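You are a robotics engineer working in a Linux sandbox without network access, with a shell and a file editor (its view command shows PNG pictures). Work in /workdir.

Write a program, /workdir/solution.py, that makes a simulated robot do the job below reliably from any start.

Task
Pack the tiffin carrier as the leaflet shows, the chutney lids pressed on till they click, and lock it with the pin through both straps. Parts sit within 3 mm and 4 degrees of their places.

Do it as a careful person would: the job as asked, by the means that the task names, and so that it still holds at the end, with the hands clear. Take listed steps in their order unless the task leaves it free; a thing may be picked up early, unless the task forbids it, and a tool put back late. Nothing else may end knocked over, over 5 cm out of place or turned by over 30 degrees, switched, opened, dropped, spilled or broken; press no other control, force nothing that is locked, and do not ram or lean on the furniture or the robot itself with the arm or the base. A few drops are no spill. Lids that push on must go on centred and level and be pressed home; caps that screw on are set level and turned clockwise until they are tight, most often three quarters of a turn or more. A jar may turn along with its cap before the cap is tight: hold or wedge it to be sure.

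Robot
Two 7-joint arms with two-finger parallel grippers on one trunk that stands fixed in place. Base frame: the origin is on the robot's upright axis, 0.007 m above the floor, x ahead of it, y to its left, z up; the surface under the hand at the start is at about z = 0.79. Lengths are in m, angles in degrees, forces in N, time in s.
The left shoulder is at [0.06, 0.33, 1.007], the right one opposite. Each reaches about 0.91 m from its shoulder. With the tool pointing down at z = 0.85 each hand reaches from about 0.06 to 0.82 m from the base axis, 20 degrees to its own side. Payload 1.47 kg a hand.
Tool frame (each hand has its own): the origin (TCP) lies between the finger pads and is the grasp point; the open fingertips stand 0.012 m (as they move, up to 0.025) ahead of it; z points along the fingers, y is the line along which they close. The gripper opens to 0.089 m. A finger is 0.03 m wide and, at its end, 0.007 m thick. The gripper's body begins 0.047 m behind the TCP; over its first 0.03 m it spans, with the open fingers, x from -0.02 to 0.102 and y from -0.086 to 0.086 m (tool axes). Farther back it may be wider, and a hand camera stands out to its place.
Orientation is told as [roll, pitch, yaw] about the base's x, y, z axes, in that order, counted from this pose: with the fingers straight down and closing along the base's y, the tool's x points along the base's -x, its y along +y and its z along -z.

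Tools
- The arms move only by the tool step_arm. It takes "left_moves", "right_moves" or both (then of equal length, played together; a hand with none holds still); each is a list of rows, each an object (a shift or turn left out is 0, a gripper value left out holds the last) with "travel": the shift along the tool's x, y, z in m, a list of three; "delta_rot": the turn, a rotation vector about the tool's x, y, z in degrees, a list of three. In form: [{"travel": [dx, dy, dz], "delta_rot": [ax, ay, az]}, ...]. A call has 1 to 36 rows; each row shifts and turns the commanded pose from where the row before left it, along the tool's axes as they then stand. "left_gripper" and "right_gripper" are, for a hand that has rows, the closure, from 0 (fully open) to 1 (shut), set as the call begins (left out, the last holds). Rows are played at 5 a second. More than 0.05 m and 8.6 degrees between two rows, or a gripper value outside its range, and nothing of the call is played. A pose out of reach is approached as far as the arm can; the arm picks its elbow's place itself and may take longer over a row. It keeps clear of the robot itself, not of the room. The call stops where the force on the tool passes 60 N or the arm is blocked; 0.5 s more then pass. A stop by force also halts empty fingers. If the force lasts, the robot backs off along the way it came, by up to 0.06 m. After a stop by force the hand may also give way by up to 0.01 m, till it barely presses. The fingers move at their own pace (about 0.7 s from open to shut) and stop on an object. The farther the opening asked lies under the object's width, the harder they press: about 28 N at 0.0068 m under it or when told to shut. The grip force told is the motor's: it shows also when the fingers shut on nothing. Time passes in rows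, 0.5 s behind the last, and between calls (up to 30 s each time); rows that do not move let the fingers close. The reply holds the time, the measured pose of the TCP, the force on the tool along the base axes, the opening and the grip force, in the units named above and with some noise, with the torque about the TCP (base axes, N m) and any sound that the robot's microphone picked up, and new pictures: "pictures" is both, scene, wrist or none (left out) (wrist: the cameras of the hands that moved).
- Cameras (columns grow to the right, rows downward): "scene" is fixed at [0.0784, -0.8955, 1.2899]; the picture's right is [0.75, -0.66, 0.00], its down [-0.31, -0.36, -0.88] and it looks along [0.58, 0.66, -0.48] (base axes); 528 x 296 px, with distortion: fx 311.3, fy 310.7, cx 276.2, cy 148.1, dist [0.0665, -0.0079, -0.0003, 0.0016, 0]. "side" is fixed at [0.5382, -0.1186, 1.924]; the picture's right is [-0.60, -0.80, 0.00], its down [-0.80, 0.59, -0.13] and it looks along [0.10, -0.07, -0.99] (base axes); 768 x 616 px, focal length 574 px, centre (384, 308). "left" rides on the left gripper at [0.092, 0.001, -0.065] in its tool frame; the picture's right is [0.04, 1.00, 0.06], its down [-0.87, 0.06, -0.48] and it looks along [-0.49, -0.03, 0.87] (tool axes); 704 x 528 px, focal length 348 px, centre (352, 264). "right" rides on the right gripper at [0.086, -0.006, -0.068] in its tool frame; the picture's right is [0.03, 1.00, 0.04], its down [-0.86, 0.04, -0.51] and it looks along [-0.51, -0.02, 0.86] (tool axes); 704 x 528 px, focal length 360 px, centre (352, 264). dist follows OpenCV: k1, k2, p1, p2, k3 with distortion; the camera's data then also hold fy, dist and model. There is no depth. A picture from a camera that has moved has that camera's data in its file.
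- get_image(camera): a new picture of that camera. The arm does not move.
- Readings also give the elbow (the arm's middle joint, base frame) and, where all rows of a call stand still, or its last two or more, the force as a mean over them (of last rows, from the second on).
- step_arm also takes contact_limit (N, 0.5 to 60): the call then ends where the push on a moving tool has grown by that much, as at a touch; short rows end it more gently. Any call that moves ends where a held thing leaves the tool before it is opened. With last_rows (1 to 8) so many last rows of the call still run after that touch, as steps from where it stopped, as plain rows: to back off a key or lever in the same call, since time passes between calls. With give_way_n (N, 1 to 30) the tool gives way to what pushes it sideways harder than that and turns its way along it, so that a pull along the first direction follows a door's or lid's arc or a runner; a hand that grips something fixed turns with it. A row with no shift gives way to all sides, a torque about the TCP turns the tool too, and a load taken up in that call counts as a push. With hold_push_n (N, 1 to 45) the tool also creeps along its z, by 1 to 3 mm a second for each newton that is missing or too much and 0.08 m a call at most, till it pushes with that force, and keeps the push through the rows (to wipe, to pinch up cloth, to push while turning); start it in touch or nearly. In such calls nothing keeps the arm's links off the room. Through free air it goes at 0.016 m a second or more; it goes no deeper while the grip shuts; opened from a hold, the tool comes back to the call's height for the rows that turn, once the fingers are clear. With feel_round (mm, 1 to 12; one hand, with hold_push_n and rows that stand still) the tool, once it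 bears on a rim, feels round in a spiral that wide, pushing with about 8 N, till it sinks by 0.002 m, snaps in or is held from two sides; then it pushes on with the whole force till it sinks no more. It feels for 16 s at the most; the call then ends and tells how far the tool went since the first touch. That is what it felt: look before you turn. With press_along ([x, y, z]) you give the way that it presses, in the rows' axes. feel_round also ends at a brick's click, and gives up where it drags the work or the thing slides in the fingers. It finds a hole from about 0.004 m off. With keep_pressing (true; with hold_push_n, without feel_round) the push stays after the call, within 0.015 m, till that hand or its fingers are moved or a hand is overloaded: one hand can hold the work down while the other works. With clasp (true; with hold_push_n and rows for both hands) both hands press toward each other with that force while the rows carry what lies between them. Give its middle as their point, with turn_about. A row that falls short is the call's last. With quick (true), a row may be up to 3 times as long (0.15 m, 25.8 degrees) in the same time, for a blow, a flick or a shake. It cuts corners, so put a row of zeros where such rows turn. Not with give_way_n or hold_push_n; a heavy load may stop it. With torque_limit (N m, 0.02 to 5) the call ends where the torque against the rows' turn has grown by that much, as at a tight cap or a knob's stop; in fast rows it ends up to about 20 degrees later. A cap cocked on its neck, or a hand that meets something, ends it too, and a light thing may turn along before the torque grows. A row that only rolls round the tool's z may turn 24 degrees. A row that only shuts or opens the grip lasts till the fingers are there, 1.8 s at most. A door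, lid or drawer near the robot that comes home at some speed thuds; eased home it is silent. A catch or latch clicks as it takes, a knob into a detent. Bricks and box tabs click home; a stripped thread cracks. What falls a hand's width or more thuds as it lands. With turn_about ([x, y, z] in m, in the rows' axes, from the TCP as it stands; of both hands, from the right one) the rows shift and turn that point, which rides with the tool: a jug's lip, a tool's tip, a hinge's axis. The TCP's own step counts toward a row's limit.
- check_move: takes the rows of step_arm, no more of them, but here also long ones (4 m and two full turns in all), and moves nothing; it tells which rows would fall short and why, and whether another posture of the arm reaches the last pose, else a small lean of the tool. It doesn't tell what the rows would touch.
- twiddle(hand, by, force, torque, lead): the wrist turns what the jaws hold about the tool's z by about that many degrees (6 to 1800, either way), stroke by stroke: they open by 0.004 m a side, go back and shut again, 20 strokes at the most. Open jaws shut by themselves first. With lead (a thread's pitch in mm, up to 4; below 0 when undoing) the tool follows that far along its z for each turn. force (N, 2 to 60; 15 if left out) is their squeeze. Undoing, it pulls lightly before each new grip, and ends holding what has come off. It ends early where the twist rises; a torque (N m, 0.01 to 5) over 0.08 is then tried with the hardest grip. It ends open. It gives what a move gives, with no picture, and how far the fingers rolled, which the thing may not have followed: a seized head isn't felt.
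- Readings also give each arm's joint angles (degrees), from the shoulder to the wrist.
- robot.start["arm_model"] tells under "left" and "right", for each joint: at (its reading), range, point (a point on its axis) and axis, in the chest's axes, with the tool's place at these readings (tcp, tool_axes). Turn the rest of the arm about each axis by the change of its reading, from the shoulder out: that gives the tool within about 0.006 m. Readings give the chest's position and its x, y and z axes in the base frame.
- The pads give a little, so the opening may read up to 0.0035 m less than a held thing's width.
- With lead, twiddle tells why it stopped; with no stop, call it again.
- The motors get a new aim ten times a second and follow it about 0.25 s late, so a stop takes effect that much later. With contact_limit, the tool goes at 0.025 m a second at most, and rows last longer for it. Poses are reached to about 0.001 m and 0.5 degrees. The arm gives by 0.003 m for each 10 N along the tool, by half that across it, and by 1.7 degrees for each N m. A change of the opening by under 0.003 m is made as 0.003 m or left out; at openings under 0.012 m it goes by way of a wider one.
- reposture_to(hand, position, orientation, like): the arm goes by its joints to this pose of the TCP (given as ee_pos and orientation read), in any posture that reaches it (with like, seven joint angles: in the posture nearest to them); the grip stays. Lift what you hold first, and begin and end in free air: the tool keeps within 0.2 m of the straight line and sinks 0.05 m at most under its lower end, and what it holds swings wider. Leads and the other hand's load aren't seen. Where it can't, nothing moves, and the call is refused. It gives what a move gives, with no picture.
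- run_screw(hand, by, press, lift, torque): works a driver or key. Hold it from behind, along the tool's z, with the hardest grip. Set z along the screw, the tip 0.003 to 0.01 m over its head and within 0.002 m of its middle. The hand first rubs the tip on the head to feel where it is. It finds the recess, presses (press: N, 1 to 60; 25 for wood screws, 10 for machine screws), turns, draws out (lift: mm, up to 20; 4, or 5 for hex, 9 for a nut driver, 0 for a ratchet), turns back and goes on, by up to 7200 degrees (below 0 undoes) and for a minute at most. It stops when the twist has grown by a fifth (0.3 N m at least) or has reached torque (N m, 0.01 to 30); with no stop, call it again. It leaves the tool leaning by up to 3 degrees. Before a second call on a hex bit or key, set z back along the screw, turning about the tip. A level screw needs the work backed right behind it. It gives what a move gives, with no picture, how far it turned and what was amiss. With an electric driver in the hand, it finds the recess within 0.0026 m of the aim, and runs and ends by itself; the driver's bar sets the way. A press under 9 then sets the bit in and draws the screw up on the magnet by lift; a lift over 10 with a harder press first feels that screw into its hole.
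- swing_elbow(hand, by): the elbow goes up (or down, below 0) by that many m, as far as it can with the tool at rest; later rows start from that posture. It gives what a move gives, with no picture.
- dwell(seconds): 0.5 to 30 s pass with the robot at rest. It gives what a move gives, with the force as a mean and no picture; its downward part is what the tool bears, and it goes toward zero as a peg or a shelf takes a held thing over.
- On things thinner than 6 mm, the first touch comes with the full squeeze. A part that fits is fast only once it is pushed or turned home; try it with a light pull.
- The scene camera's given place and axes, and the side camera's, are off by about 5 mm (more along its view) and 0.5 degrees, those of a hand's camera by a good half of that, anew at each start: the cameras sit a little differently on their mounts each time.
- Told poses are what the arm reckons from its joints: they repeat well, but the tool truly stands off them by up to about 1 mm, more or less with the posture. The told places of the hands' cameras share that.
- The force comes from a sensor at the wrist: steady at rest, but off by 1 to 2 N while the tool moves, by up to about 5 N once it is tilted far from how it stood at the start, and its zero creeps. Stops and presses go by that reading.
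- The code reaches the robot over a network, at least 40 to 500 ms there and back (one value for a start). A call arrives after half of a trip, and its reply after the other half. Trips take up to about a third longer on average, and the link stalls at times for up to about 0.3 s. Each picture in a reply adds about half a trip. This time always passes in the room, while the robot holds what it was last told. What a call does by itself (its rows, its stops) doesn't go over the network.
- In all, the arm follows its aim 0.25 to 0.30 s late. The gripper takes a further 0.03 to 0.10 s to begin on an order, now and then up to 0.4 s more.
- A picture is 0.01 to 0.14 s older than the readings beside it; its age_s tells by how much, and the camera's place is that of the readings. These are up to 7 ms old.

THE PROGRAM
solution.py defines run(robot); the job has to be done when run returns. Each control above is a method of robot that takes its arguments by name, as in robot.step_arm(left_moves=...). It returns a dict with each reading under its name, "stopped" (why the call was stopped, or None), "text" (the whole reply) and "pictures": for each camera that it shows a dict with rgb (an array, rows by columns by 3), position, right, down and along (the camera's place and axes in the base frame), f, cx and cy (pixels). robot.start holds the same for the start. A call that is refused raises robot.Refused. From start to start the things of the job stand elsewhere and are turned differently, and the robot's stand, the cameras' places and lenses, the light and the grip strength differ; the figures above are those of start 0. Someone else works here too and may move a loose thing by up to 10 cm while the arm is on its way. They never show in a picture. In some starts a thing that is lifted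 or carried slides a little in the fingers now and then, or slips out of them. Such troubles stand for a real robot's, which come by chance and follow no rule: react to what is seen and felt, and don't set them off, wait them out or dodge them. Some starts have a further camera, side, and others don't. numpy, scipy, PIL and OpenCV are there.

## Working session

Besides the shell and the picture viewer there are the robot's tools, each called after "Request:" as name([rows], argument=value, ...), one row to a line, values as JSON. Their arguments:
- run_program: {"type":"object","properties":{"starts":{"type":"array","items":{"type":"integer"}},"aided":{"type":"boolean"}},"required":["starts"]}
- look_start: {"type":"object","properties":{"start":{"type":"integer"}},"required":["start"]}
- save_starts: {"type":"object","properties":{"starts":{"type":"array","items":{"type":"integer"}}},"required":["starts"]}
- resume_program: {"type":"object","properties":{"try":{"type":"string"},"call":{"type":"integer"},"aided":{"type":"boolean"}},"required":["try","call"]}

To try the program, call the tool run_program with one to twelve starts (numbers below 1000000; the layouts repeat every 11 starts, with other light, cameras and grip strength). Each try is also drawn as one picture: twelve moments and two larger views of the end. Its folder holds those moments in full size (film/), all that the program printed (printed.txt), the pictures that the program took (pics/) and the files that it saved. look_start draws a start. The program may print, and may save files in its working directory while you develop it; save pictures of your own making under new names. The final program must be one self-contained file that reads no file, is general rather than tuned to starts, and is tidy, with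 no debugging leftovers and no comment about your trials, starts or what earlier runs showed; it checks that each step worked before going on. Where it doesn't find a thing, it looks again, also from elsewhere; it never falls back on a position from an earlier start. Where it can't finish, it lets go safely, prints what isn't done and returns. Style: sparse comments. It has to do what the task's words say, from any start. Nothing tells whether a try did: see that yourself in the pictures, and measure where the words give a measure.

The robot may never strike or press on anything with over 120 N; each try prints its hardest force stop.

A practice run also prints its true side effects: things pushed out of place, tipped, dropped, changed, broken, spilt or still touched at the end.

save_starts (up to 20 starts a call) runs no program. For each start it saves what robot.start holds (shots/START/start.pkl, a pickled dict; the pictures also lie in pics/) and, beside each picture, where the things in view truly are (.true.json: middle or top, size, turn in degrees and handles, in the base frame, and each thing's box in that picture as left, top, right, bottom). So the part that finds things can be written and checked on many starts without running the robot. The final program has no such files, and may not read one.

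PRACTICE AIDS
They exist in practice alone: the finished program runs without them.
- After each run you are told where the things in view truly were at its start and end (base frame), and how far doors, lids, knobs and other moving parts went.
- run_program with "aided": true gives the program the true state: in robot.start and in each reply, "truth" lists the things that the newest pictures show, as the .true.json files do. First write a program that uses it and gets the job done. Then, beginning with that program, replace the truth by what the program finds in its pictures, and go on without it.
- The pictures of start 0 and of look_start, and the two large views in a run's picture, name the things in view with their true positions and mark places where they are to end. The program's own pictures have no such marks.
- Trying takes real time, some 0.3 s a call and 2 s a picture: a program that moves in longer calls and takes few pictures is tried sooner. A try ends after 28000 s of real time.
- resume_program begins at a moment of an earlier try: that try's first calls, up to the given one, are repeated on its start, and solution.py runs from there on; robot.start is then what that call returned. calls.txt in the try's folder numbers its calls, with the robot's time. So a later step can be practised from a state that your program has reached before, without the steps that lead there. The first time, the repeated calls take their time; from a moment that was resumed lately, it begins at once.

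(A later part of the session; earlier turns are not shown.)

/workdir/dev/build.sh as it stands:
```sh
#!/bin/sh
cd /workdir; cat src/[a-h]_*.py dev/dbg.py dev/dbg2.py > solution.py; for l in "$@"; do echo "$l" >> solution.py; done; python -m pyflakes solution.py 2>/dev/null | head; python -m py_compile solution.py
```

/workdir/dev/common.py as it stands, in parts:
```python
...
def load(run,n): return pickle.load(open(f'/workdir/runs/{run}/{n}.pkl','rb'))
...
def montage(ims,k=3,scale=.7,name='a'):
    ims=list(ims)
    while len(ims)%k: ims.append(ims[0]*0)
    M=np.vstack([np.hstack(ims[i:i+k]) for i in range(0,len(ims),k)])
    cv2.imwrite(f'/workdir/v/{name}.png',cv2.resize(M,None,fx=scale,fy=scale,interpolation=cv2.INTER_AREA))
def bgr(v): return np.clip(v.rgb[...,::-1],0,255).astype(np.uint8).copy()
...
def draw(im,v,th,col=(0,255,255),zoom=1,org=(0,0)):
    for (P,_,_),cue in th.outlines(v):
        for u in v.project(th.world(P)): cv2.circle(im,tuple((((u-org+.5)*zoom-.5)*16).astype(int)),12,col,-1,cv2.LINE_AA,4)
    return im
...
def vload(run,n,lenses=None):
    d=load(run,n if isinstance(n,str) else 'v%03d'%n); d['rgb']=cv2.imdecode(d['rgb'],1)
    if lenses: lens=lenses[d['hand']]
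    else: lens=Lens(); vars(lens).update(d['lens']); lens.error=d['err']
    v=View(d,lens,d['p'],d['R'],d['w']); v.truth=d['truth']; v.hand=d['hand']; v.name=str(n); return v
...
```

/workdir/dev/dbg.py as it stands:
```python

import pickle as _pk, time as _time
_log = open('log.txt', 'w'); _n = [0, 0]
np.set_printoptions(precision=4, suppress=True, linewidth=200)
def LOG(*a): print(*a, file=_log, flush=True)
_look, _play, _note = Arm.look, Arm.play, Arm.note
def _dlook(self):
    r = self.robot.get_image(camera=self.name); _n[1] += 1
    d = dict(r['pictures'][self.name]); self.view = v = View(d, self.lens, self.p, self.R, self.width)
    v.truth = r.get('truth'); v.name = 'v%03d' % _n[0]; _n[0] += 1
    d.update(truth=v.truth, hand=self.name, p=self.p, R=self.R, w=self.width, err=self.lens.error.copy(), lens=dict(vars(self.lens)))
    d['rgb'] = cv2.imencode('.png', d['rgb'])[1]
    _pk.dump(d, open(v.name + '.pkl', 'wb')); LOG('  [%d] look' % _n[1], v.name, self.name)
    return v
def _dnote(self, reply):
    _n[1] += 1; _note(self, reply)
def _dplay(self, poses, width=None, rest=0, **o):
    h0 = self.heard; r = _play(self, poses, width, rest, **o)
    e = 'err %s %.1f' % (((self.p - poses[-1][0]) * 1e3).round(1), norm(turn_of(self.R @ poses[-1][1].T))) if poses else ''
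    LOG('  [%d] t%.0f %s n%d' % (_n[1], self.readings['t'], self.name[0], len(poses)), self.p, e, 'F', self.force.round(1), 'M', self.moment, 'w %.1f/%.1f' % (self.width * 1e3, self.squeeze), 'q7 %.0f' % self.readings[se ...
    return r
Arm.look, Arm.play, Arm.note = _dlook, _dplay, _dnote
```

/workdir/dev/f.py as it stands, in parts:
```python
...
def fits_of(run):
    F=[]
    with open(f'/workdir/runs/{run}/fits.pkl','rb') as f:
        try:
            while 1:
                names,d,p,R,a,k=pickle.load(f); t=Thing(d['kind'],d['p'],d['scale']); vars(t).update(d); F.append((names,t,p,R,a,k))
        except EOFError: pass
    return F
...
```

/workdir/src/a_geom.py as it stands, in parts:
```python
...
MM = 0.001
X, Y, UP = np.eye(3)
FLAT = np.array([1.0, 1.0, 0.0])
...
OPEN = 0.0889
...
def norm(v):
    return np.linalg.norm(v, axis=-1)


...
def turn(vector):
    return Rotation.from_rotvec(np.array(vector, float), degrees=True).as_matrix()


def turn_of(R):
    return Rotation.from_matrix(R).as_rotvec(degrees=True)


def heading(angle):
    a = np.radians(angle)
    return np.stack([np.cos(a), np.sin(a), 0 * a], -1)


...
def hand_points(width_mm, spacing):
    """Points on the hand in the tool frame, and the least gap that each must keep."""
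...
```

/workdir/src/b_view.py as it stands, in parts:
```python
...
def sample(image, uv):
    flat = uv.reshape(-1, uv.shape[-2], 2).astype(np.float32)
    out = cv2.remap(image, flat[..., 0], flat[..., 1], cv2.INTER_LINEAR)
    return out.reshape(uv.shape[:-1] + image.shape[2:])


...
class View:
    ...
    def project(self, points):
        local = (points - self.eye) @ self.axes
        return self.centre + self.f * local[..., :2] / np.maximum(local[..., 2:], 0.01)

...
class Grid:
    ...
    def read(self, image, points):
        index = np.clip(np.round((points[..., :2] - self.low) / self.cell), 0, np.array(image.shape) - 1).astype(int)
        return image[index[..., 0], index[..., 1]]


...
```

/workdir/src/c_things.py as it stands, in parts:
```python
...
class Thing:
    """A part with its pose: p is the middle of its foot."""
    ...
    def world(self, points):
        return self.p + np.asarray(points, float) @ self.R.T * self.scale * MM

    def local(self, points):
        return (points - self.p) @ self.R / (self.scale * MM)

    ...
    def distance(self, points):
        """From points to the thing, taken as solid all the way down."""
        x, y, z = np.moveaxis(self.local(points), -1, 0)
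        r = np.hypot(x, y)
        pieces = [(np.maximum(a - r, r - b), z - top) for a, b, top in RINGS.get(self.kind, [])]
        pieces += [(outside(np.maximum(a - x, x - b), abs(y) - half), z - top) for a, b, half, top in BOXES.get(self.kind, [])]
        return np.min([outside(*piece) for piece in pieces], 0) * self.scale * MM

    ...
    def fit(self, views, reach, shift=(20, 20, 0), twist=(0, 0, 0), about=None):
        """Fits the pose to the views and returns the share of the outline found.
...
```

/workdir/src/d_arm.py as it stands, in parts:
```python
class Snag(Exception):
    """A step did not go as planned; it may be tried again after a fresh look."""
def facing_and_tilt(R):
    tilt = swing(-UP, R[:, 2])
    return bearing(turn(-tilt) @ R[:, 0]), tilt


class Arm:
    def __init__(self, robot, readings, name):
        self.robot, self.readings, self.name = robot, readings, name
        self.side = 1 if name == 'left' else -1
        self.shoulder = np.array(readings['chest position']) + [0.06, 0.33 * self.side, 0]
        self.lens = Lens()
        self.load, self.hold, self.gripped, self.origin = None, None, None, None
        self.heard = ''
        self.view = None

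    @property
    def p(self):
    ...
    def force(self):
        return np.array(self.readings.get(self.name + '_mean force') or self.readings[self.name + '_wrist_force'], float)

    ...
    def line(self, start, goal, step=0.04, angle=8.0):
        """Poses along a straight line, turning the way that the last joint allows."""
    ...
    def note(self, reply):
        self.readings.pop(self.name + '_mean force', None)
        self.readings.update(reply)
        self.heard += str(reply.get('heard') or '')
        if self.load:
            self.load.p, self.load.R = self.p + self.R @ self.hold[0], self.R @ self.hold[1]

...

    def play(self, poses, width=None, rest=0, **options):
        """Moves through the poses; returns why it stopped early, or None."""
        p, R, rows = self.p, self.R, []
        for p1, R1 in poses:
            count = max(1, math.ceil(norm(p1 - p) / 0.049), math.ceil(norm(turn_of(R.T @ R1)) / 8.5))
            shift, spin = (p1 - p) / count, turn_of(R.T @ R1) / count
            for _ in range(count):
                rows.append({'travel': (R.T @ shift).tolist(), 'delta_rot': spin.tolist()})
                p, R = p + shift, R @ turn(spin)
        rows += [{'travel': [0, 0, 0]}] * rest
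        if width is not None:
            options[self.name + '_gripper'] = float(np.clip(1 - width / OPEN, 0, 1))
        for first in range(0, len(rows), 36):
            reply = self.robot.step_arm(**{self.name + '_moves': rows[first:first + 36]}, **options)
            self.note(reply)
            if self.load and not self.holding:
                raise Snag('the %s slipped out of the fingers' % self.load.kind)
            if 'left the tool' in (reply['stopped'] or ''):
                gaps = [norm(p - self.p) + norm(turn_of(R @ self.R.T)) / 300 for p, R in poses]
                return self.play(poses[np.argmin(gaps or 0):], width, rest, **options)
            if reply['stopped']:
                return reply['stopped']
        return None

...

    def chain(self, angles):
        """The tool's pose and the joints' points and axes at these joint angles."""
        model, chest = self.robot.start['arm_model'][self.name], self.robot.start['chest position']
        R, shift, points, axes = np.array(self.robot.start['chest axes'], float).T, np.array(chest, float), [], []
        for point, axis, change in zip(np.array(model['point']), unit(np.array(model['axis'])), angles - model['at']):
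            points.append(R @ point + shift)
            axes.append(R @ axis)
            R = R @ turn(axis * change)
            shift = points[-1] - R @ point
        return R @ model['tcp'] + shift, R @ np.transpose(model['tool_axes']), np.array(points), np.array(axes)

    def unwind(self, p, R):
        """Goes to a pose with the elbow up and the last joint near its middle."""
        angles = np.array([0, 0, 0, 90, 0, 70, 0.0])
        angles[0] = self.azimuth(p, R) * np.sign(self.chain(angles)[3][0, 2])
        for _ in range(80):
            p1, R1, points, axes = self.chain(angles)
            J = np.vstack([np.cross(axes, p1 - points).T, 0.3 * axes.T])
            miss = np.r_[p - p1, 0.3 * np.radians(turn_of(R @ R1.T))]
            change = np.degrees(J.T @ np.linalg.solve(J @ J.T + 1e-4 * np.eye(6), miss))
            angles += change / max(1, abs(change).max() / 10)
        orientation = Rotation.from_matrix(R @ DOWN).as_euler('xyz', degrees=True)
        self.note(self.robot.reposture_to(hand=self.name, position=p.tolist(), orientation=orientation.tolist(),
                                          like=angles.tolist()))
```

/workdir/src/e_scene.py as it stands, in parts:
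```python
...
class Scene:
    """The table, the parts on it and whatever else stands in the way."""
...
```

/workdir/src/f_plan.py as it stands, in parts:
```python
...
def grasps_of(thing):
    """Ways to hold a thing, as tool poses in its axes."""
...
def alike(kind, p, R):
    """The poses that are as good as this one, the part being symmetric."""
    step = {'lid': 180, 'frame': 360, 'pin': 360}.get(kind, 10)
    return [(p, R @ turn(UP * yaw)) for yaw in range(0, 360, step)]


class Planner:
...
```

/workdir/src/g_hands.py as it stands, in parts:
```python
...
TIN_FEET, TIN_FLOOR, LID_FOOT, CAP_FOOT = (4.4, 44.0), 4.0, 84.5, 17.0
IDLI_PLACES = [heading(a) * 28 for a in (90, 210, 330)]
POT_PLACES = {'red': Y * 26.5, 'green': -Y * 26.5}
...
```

```bash
cd /workdir && python - <<'E'
p='src/d_arm.py'; s=open(p).read()
a=s.index("    def play(self, poses"); b=s.index("    def chain(self")
s=s[:a]+'''    def play(self, poses, width=None, rest=0, pressing=False, **options):
        """Moves through the poses; returns why it stopped early, or None."""
        (p, R), rows, stopped = self.aim, [], None
        for p1, R1 in poses:
            count = max(1, math.ceil(norm(p1 - p) / 0.049), math.ceil(norm(turn_of(R.T @ R1)) / 8.5))
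            shift, spin = (p1 - p) / count, turn_of(R.T @ R1) / count
            for _ in range(count):
                rows.append({'travel': (R.T @ shift).tolist(), 'delta_rot': spin.tolist()})
                p, R = p + shift, R @ turn(spin)
        rows += [{'travel': [0, 0, 0]}] * rest
        if width is not None:
            options[self.name + '_gripper'] = float(np.clip(1 - width / OPEN, 0, 1))
        while rows and not stopped:
            self.note(self.robot.step_arm(**{self.name + '_moves': rows[:36]}, **options))
            rows, stopped = rows[36:], self.readings['stopped']
        # Rows add to the pose last commanded, which the readings only hint at.
        trust = 1 if stopped else 0 if pressing else 0.25 if norm(self.p - p) < 3 * MM else 1
        self.aim = p + trust * (self.p - p), turn(trust * turn_of(self.R @ R.T)) @ R
        if self.load and not self.holding:
            raise Snag('the %s slipped out of the fingers' % self.load.kind)
        if poses and 'left the tool' in (stopped or ''):
            gaps = [norm(p - self.p) + norm(turn_of(R @ self.R.T)) / 300 for p, R in poses]
            return self.play(poses[np.argmin(gaps):], width, rest, pressing, **options)
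        return stopped

    def go(self, p, R=None, step=0.04, **options):
        return self.play(self.line(self.aim, (p, self.aim[1] if R is None else R), step), **options)

    def shift(self, by, **options):
        return self.go(self.aim[0] + by, **options)

    def grip(self, width):
        self.play([], width, rest=1)

    def look(self):
        self.play([], rest=1, pictures='wrist')
        self.view = View(self.readings['pictures'][self.name], self.lens, self.p, self.R, self.width)
        return self.view

'''+s[b:]
s=s.replace("        self.view = None\n","        self.view = None\n        self.aim = self.p, self.R\n")
s=s.replace("                                          like=angles.tolist()))\n","                                          like=angles.tolist()))\n        self.aim = self.p, self.R\n")
open(p,'w').write(s)
open('dev/dbg.py','w').write('''

import pickle as _pk, time as _time
_log = open('log.txt', 'w'); _n = [0, 0]
np.set_printoptions(precision=4, suppress=True, linewidth=200)
def LOG(*a): print(*a, file=_log, flush=True)
_look, _play, _note = Arm.look, Arm.play, Arm.note
def _dlook(self):
    v = _look(self); d = dict(self.readings['pictures'][self.name])
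    v.truth = self.readings.get('truth'); v.name = 'v%03d' % _n[0]; _n[0] += 1
    d.update(truth=v.truth, hand=self.name, p=self.p, R=self.R, w=self.width, err=self.lens.error.copy(), lens=dict(vars(self.lens)))
    d['rgb'] = cv2.imencode('.png', d['rgb'])[1]
    _pk.dump(d, open(v.name + '.pkl', 'wb')); LOG('  [%d] look' % _n[1], v.name, self.name)
    return v
def _dnote(self, reply):
    _n[1] += 1; _note(self, reply)
    odd = {k: v for k, v in reply.items() if not k.startswith(('left_', 'right_', 'chest', 'stopped')) and 'joints allow' not in k and k not in ('text', 't', 'truth', 'pictures', 'heard')}
    if odd: LOG('  ODD', odd, reply[self.name + '_joint angles'])
def _dplay(self, poses, width=None, rest=0, *a, **o):
    h0 = self.heard; r = 'RAISED'
    try:
        r = _play(self, poses, width, rest, *a, **o); return r
    finally:
        e = 'err %s %.1f' % (((self.p - poses[-1][0]) * 1e3).round(1), norm(turn_of(self.R @ poses[-1][1].T))) if poses else ''
        if 'pictures' not in o or r: LOG('  [%d] t%.0f %s n%d' % (_n[1], self.readings['t'], self.name[0], len(poses)), self.p, e, 'F', self.force.round(1), 'M', self.moment, 'w %.1f/%.1f' % (self.width * 1e3, self.squeeze), 'q7 %.0f' % self.readings[self.name + '_joint angles'][6], o.get('contact_limit', ''), 'TOUCH' if 'changed by as much' in (r or '') else (r or '')[:90], self.heard[len(h0):])
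        if poses and not r and norm(self.p - poses[-1][0]) > .012 and not o.get('pressing'): LOG('  SHORT', self.readings['text'][:300].replace('\\n', ' | '), self.readings[self.name + '_joint angles'])
Arm.look, Arm.play, Arm.note = _dlook, _dplay, _dnote
''')
E
cat >> dev/common.py <<'E'
def state_of(run,n):
    d,lenses,done=load(run,'state%d'%n); sc=Scene(); th=d.pop('things'); d.pop('grid'); vars(sc).update(d)
    for t in th:
        T=Thing(t['kind'],t['p'],t['scale']); t.pop('hull'); vars(T).update(t); sc.things.append(T)
    return sc
E
ls runs/010_start0/state*; cat > /tmp/t.py <<'E'
exec(open('/workdir/dev/common.py').read())
for s in (0.95,0.99,1.1,1.2,1.3,1.35):
    sc=state_of('010_start4',106); sc.scale=s; fr=Thing('frame',[.58,0,sc.z],s,-90); sc.things=[fr,Thing('tin',fr.world(UP*4.4),s)]+[Thing('idli',fr.world(p+UP*8.4),s) for p in IDLI_PLACES]
    t=sc.things[-1]; P=Planner(sc); res=[]
    for g in grasps_of(t):
        if g.cost>1: continue
        for k,(p,R) in enumerate(alike('idli',t.p,fr.R)):
            res.append((P.gap(p+R@g.p,R@g.R,g.width+4*MM,[t]),k*10,g,p+R@g.p,R@g.R))
    for gap,yaw,g,p,R in sorted(res,key=lambda r:-r[0])[:3]:
        pts,least=hand_points(round(g.width/MM+4),7*MM); W=pts@R.T+p
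        print(s,'gap %.1f yaw %d lean %.0f x %.0f'%(gap*1e3,yaw,facing_and_tilt(g.R)[1][1],g.p[0]*1e3),[(u.kind,round((u.distance(W)-least).min()*1e3,1),(pts[(u.distance(W)-least).argmin()]*1e3).round().tolist()) for u in sc.things[:-1] if (u.distance(W)-least).min()<.003])
E
python /tmp/t.py | sed 's/np.float64//g'
```

```text
runs/010_start0/state110.pkl
runs/010_start0/state134.pkl
runs/010_start0/state174.pkl
runs/010_start0/state210.pkl
runs/010_start0/state71.pkl
0.95 gap 0.9 yaw 330 lean -14 x -5 [('frame', (0.9), [-55.0, 20.0, -82.0]), ('tin', (1.1), [15.0, -30.0, 23.0]), ('idli', (2.0), [-15.0, -23.0, 11.0]), ('idli', (2.0), [-15.0, 23.0, 11.0])]
0.95 gap 0.4 yaw 330 lean -7 x -5 [('frame', (2.1), [25.0, -37.0, -47.0]), ('tin', (2.9), [15.0, -30.0, 23.0]), ('idli', (0.4), [-15.0, -23.0, 17.0]), ('idli', (0.4), [-15.0, 23.0, 17.0])]
0.95 gap -0.5 yaw 330 lean -7 x -2 [('frame', (-0.5), [25.0, -37.0, -47.0]), ('tin', (1.0), [15.0, -30.0, 23.0]), ('idli', (3.0), [-15.0, -23.0, 11.0]), ('idli', (3.0), [-15.0, 23.0, 11.0])]
0.99 gap 2.0 yaw 330 lean -14 x -5 [('tin', (2.0), [15.0, -30.0, 23.0]), ('idli', (2.7), [-15.0, -24.0, 10.0]), ('idli', (2.7), [-15.0, 24.0, 10.0])]
0.99 gap 0.9 yaw 330 lean -7 x -2 [('frame', (0.9), [25.0, -37.0, -47.0]), ('tin', (2.0), [15.0, -30.0, 23.0])]
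0.99 gap 0.7 yaw 330 lean -7 x -5 [('tin', (2.7), [15.0, -30.0, 23.0]), ('idli', (0.7), [-15.0, -24.0, 10.0]), ('idli', (0.7), [-15.0, 24.0, 10.0])]
1.1 gap 3.1 yaw 330 lean -14 x -4 []
1.1 gap 1.5 yaw 330 lean -14 x -1 [('tin', (1.5), [15.0, -33.0, 22.0])]
1.1 gap 0.8 yaw 330 lean -14 x -7 [('frame', (0.8), [62.0, -32.0, -73.0]), ('idli', (2.0), [-15.0, -26.0, 10.0]), ('idli', (2.0), [-15.0, 26.0, 10.0])]
1.2 gap 1.6 yaw 330 lean -7 x -8 [('frame', (1.6), [38.0, -52.0, -77.0]), ('idli', (2.0), [-15.0, -28.0, 9.0]), ('idli', (2.0), [-15.0, 28.0, 9.0])]
1.2 gap 1.0 yaw 330 lean -14 x -1 [('frame', (1.0), [62.0, -32.0, -85.0])]
1.2 gap 0.8 yaw 330 lean -14 x 2 [('frame', (1.6), [38.0, -52.0, -77.0]), ('tin', (0.8), [15.0, 35.0, 22.0])]
1.3 gap -0.3 yaw 340 lean -7 x 2 [('frame', (0.7), [49.0, -20.0, -82.0]), ('tin', (-0.3), [9.0, 52.0, -28.0])]
1.3 gap -0.5 yaw 320 lean -14 x -3 [('frame', (-0.5), [62.0, -32.0, -85.0]), ('idli', (2.8), [-15.0, 38.0, 2.0])]
1.3 gap -0.5 yaw 310 lean -29 x -5 [('tin', (-0.2), [15.0, -38.0, 21.0]), ('idli', (-0.5), [-15.0, 38.0, 8.0])]
1.35 gap 0.6 yaw 320 lean -29 x -1 [('frame', (0.6), [84.0, -32.0, -73.0]), ('tin', (0.7), [15.0, -38.0, 20.0])]
1.35 gap 0.3 yaw 320 lean -21 x -8 [('frame', (0.6), [73.0, -32.0, -73.0]), ('idli', (0.3), [-15.0, 38.0, 1.0])]
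1.35 gap 0.2 yaw 320 lean -21 x 1 [('frame', (0.5), [62.0, -32.0, -60.0]), ('tin', (0.2), [15.0, -38.0, 20.0])]
```

```bash
cd /workdir && sed -i 's/for a in (90, 210, 330)/for a in (330, 210, 90)/' src/g_hands.py && cat > /tmp/t.py <<'E'
exec(open('/workdir/dev/common.py').read())
for what in ('idli2','idli3','pot','cap'):
  for s in (0.95,1.0,1.1,1.2,1.3,1.35):
    sc=state_of('010_start4',106); sc.scale=s; fr=Thing('frame',[.58,0,sc.z],s,-90); sc.things=[fr,Thing('tin',fr.world(UP*4.4),s)]
    if 'idli' in what: sc.things+=[Thing('idli',fr.world(p+UP*8.4),s) for p in IDLI_PLACES][:int(what[-1])]
    else:
        sc.things+=[Thing('tin',fr.world(UP*44),s)]+[Thing('pot',fr.world(p+UP*48),s) for p in POT_PLACES.values()]+[Thing('cap',fr.world(p+UP*65),s) for p in POT_PLACES.values()]*(what=='cap')
    t=sc.things[-1]; P=Planner(sc); res=[]
    for g in grasps_of(t):
        if g.cost>.8: continue
        for k,(p,R) in enumerate(alike('idli',t.p,fr.R)):
            res.append((P.gap(p+R@g.p,R@g.R,g.width+4*MM,[t]),k*10,g,p+R@g.p,R@g.R))
    print(what,s,*['| gap %.1f yaw %d lean %.0f x %.0f'%(gap*1e3,yaw,-facing_and_tilt(g.R)[1][1],g.p[0]*1e3) for gap,yaw,g,p,R in sorted(res,key=lambda r:-r[0])[:3]])
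E
python /tmp/t.py
```

```text
idli2 0.95 | gap 1.8 yaw 190 lean 7 x -11 | gap 1.7 yaw 200 lean 7 x -8 | gap 0.9 yaw 210 lean 14 x -5
idli2 1.0 | gap 2.5 yaw 200 lean 7 x -8 | gap 2.1 yaw 210 lean 14 x -5 | gap 2.0 yaw 190 lean 7 x -11
idli2 1.1 | gap 3.1 yaw 210 lean 14 x -4 | gap 2.4 yaw 200 lean 7 x -8 | gap 1.5 yaw 210 lean 14 x -1
idli2 1.2 | gap 1.6 yaw 210 lean 7 x -8 | gap 1.0 yaw 210 lean 14 x -1 | gap 0.8 yaw 210 lean 14 x 2
idli2 1.3 | gap 0.8 yaw 200 lean 0 x -9 | gap -0.3 yaw 200 lean 7 x 2 | gap -0.5 yaw 220 lean 14 x -3
idli2 1.35 | gap 0.3 yaw 220 lean 21 x -8 | gap 0.3 yaw 200 lean 0 x -9 | gap 0.2 yaw 220 lean 21 x 1
idli3 0.95 | gap -0.3 yaw 90 lean -7 x -1 | gap -0.3 yaw 270 lean 7 x 1 | gap -0.8 yaw 90 lean 0 x 0
idli3 1.0 | gap -0.1 yaw 90 lean 0 x -3 | gap -0.1 yaw 270 lean 0 x 3 | gap -1.5 yaw 90 lean 0 x -6
idli3 1.1 | gap 1.6 yaw 90 lean 0 x -3 | gap 1.6 yaw 270 lean 0 x 3 | gap 0.5 yaw 90 lean 0 x -6
idli3 1.2 | gap 2.4 yaw 90 lean 0 x -6 | gap 2.4 yaw 270 lean 0 x 6 | gap 2.4 yaw 90 lean 0 x -3
idli3 1.3 | gap 3.1 yaw 90 lean 0 x -6 | gap 3.1 yaw 270 lean 0 x 6 | gap 2.6 yaw 90 lean 7 x -1
idli3 1.35 | gap 4.4 yaw 90 lean 7 x -4 | gap 4.4 yaw 90 lean 14 x -3 | gap 4.4 yaw 90 lean 14 x -6
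pot 0.95 | gap 6.6 yaw 270 lean 7 x -8 | gap 6.6 yaw 90 lean -7 x 8 | gap 6.0 yaw 270 lean 14 x -10
pot 1.0 | gap 5.1 yaw 270 lean 7 x -8 | gap 5.1 yaw 90 lean -7 x 8 | gap 4.9 yaw 270 lean 0 x -6
pot 1.1 | gap 5.2 yaw 80 lean -7 x 7 | gap 5.2 yaw 260 lean 7 x -7 | gap 5.2 yaw 280 lean 7 x -7
pot 1.2 | gap 6.3 yaw 270 lean -7 x -5 | gap 6.3 yaw 90 lean 7 x 5 | gap 5.1 yaw 290 lean 14 x -9
pot 1.3 | gap 6.3 yaw 290 lean 14 x -8 | gap 6.3 yaw 250 lean 14 x -8 | gap 5.9 yaw 270 lean -7 x -5
pot 1.35 | gap 6.7 yaw 280 lean 7 x -7 | gap 6.7 yaw 80 lean -7 x 7 | gap 6.7 yaw 100 lean -7 x 7
cap 0.95 | gap 4.8 yaw 270 lean 0 x -6 | gap 4.8 yaw 90 lean 0 x 6 | gap 4.7 yaw 270 lean 7 x -9
cap 1.0 | gap 5.2 yaw 270 lean 0 x -6 | gap 5.2 yaw 90 lean 0 x 6 | gap 5.1 yaw 270 lean 7 x -8
cap 1.1 | gap 5.0 yaw 270 lean 0 x -6 | gap 5.0 yaw 90 lean 0 x 6 | gap 5.0 yaw 270 lean 7 x -8
cap 1.2 | gap 5.3 yaw 90 lean 0 x 0 | gap 5.3 yaw 270 lean 0 x 0 | gap 5.3 yaw 270 lean 0 x -6
cap 1.3 | gap 5.7 yaw 90 lean 0 x 0 | gap 5.7 yaw 270 lean 0 x 0 | gap 5.7 yaw 270 lean 0 x -6
cap 1.35 | gap 6.1 yaw 90 lean 0 x 0 | gap 6.1 yaw 270 lean 0 x 0 | gap 6.1 yaw 270 lean 14 x -10
```

```bash
cd /workdir && grep -h "n0.*w 5[0-9]\.[0-9]/[2-9]" runs/010_start0/log.txt | sed 's/.*w /w /' | head -3; cat > /tmp/t.py <<'E'
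__name__='x'
exec(open('/workdir/dev/f.py').read())
ims=[]
for run in ('010_start0','010_start4','010_start6'):
    seen=set()
    for names,t,p,R,a,k in fits_of(run):
        if len(a)==4 and t.kind in('tin','lid') and names[0] not in seen:
            seen.add(names[0]); v=vload(run,names[0]); im=bgr(v)
            for r,z in (((59.45,44.3),(56,44.3),(51,7.5),(59,7)) if t.kind=='tin' else ((59.45,5),)):
                for u in v.project(t.world(heading(np.arange(0,360,6))*r+UP*z)): cv2.circle(im,tuple((u*16).astype(int)),20,(255,0,255),-1,cv2.LINE_AA,4)
            if t.kind=='lid': draw(im,v,t)
            cv2.putText(im,run[4:]+names[0],(5,200),0,.7,(0,255,255),2); ims.append(im[170:])
montage(ims,2,1)
E
python /tmp/t.py
```

```text
w 55.6/4.9 q7 52   
w 55.1/4.2 q7 -1   
w 55.1/5.5 q7 -86   
```

View /workdir/v/a.png

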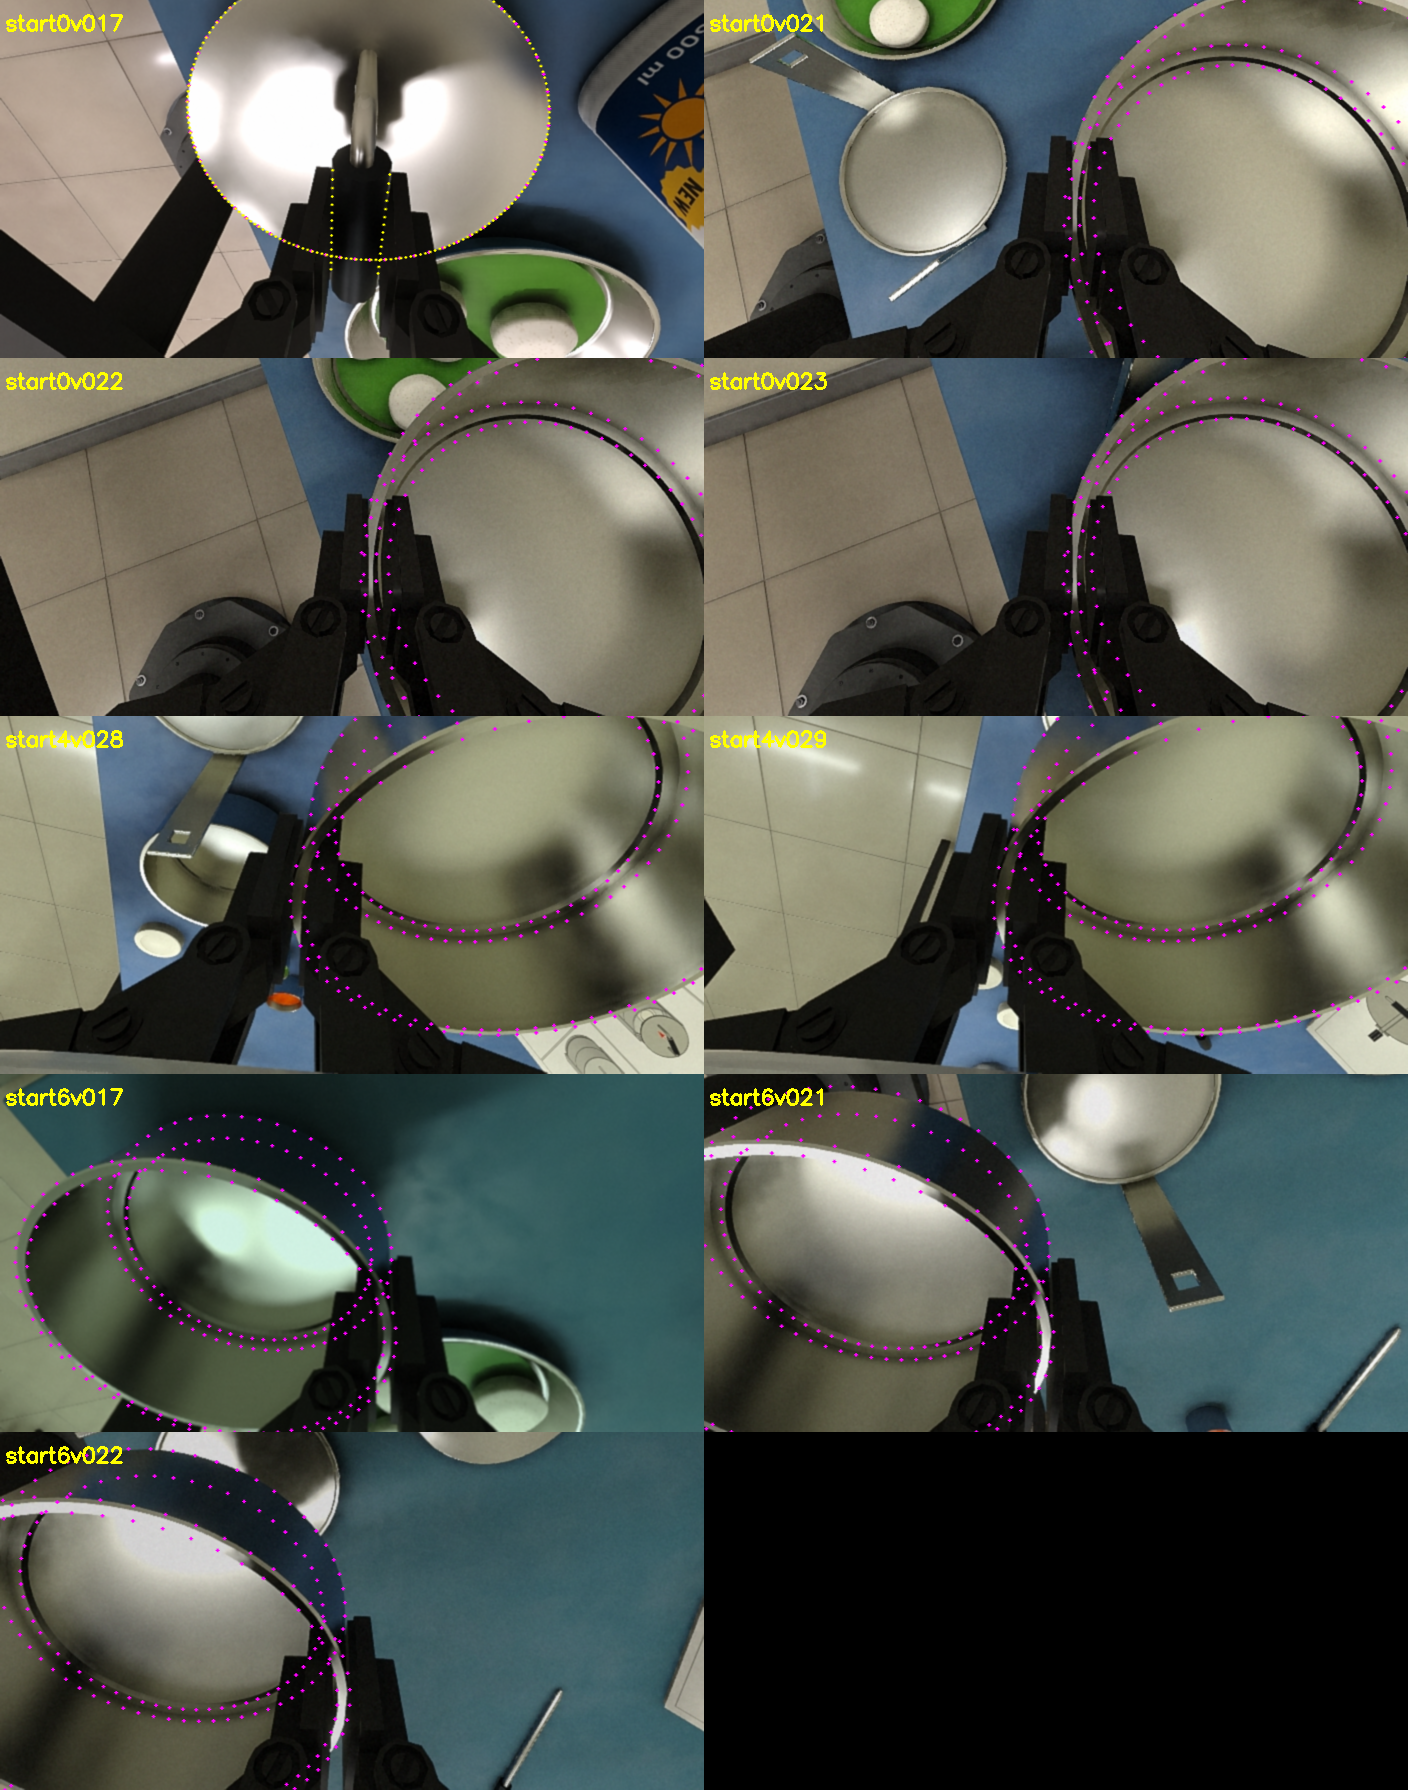

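```bash
cd /workdir && cat > /tmp/t.py <<'E'
__name__='x'
exec(open('/workdir/dev/f.py').read())
out={44.3:[],4:[]}
for run in ('010_start0','010_start4','010_start6'):
    for names,t,p,R,a,k in fits_of(run):
        if t.kind=='tin' and len(names)==1 and len(a)<4:
            v=vload(run,names[0]); e=t.local(v.eye)
            if e[2]>260: continue
            t.fit([v],2,(4,4,4))
            for z,rs in ((44.3,np.arange(55,62,.1)),(4,np.arange(48,55,.1))):
                P=heading(np.arange(0,360,3))[:,None]*rs[:,None]+UP*z
                top=e+(P-e)*(44.3-e[2])/(z-e[2]); uv=v.project(t.world(P))
                ok=(sample(v.clear,uv).min(1)>.99)&((norm(top*FLAT).max(1)<56)|(z>10))
                g=np.gradient(np.log(sample(v.rgb,uv)[ok].mean(-1)+10),axis=1)
                g=abs(g).mean(0) if z>10 else g.mean(0)
                out[z].append((rs[g[:35].argmax()],rs[35+g[35:].argmax()]) if z>10 else (rs[g.argmin()],rs[g.argmax()]))
for z in out: print(z,np.array(out[z]).T.round(1))
E
python /tmp/t.py
```

```text
44.3 [[56.9 56.8 56.6 56.7 56.7 56.8 56.5 56.7 56.4 56.6 56.8 56.2 56.3 56.5]
 [59.6 59.5 59.5 59.5 59.6 59.6 59.6 59.6 59.6 59.6 59.6 59.7 59.6 59.6]]
4 [[52.7 52.8 52.7 52.7 52.8 52.8 52.7 52.8 52.5 52.7 52.8 52.7 52.6 52.4]
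 [54.  53.9 53.9 53.9 53.8 53.8 53.8 53.8 54.3 54.  53.9 54.1 54.  54. ]]
```

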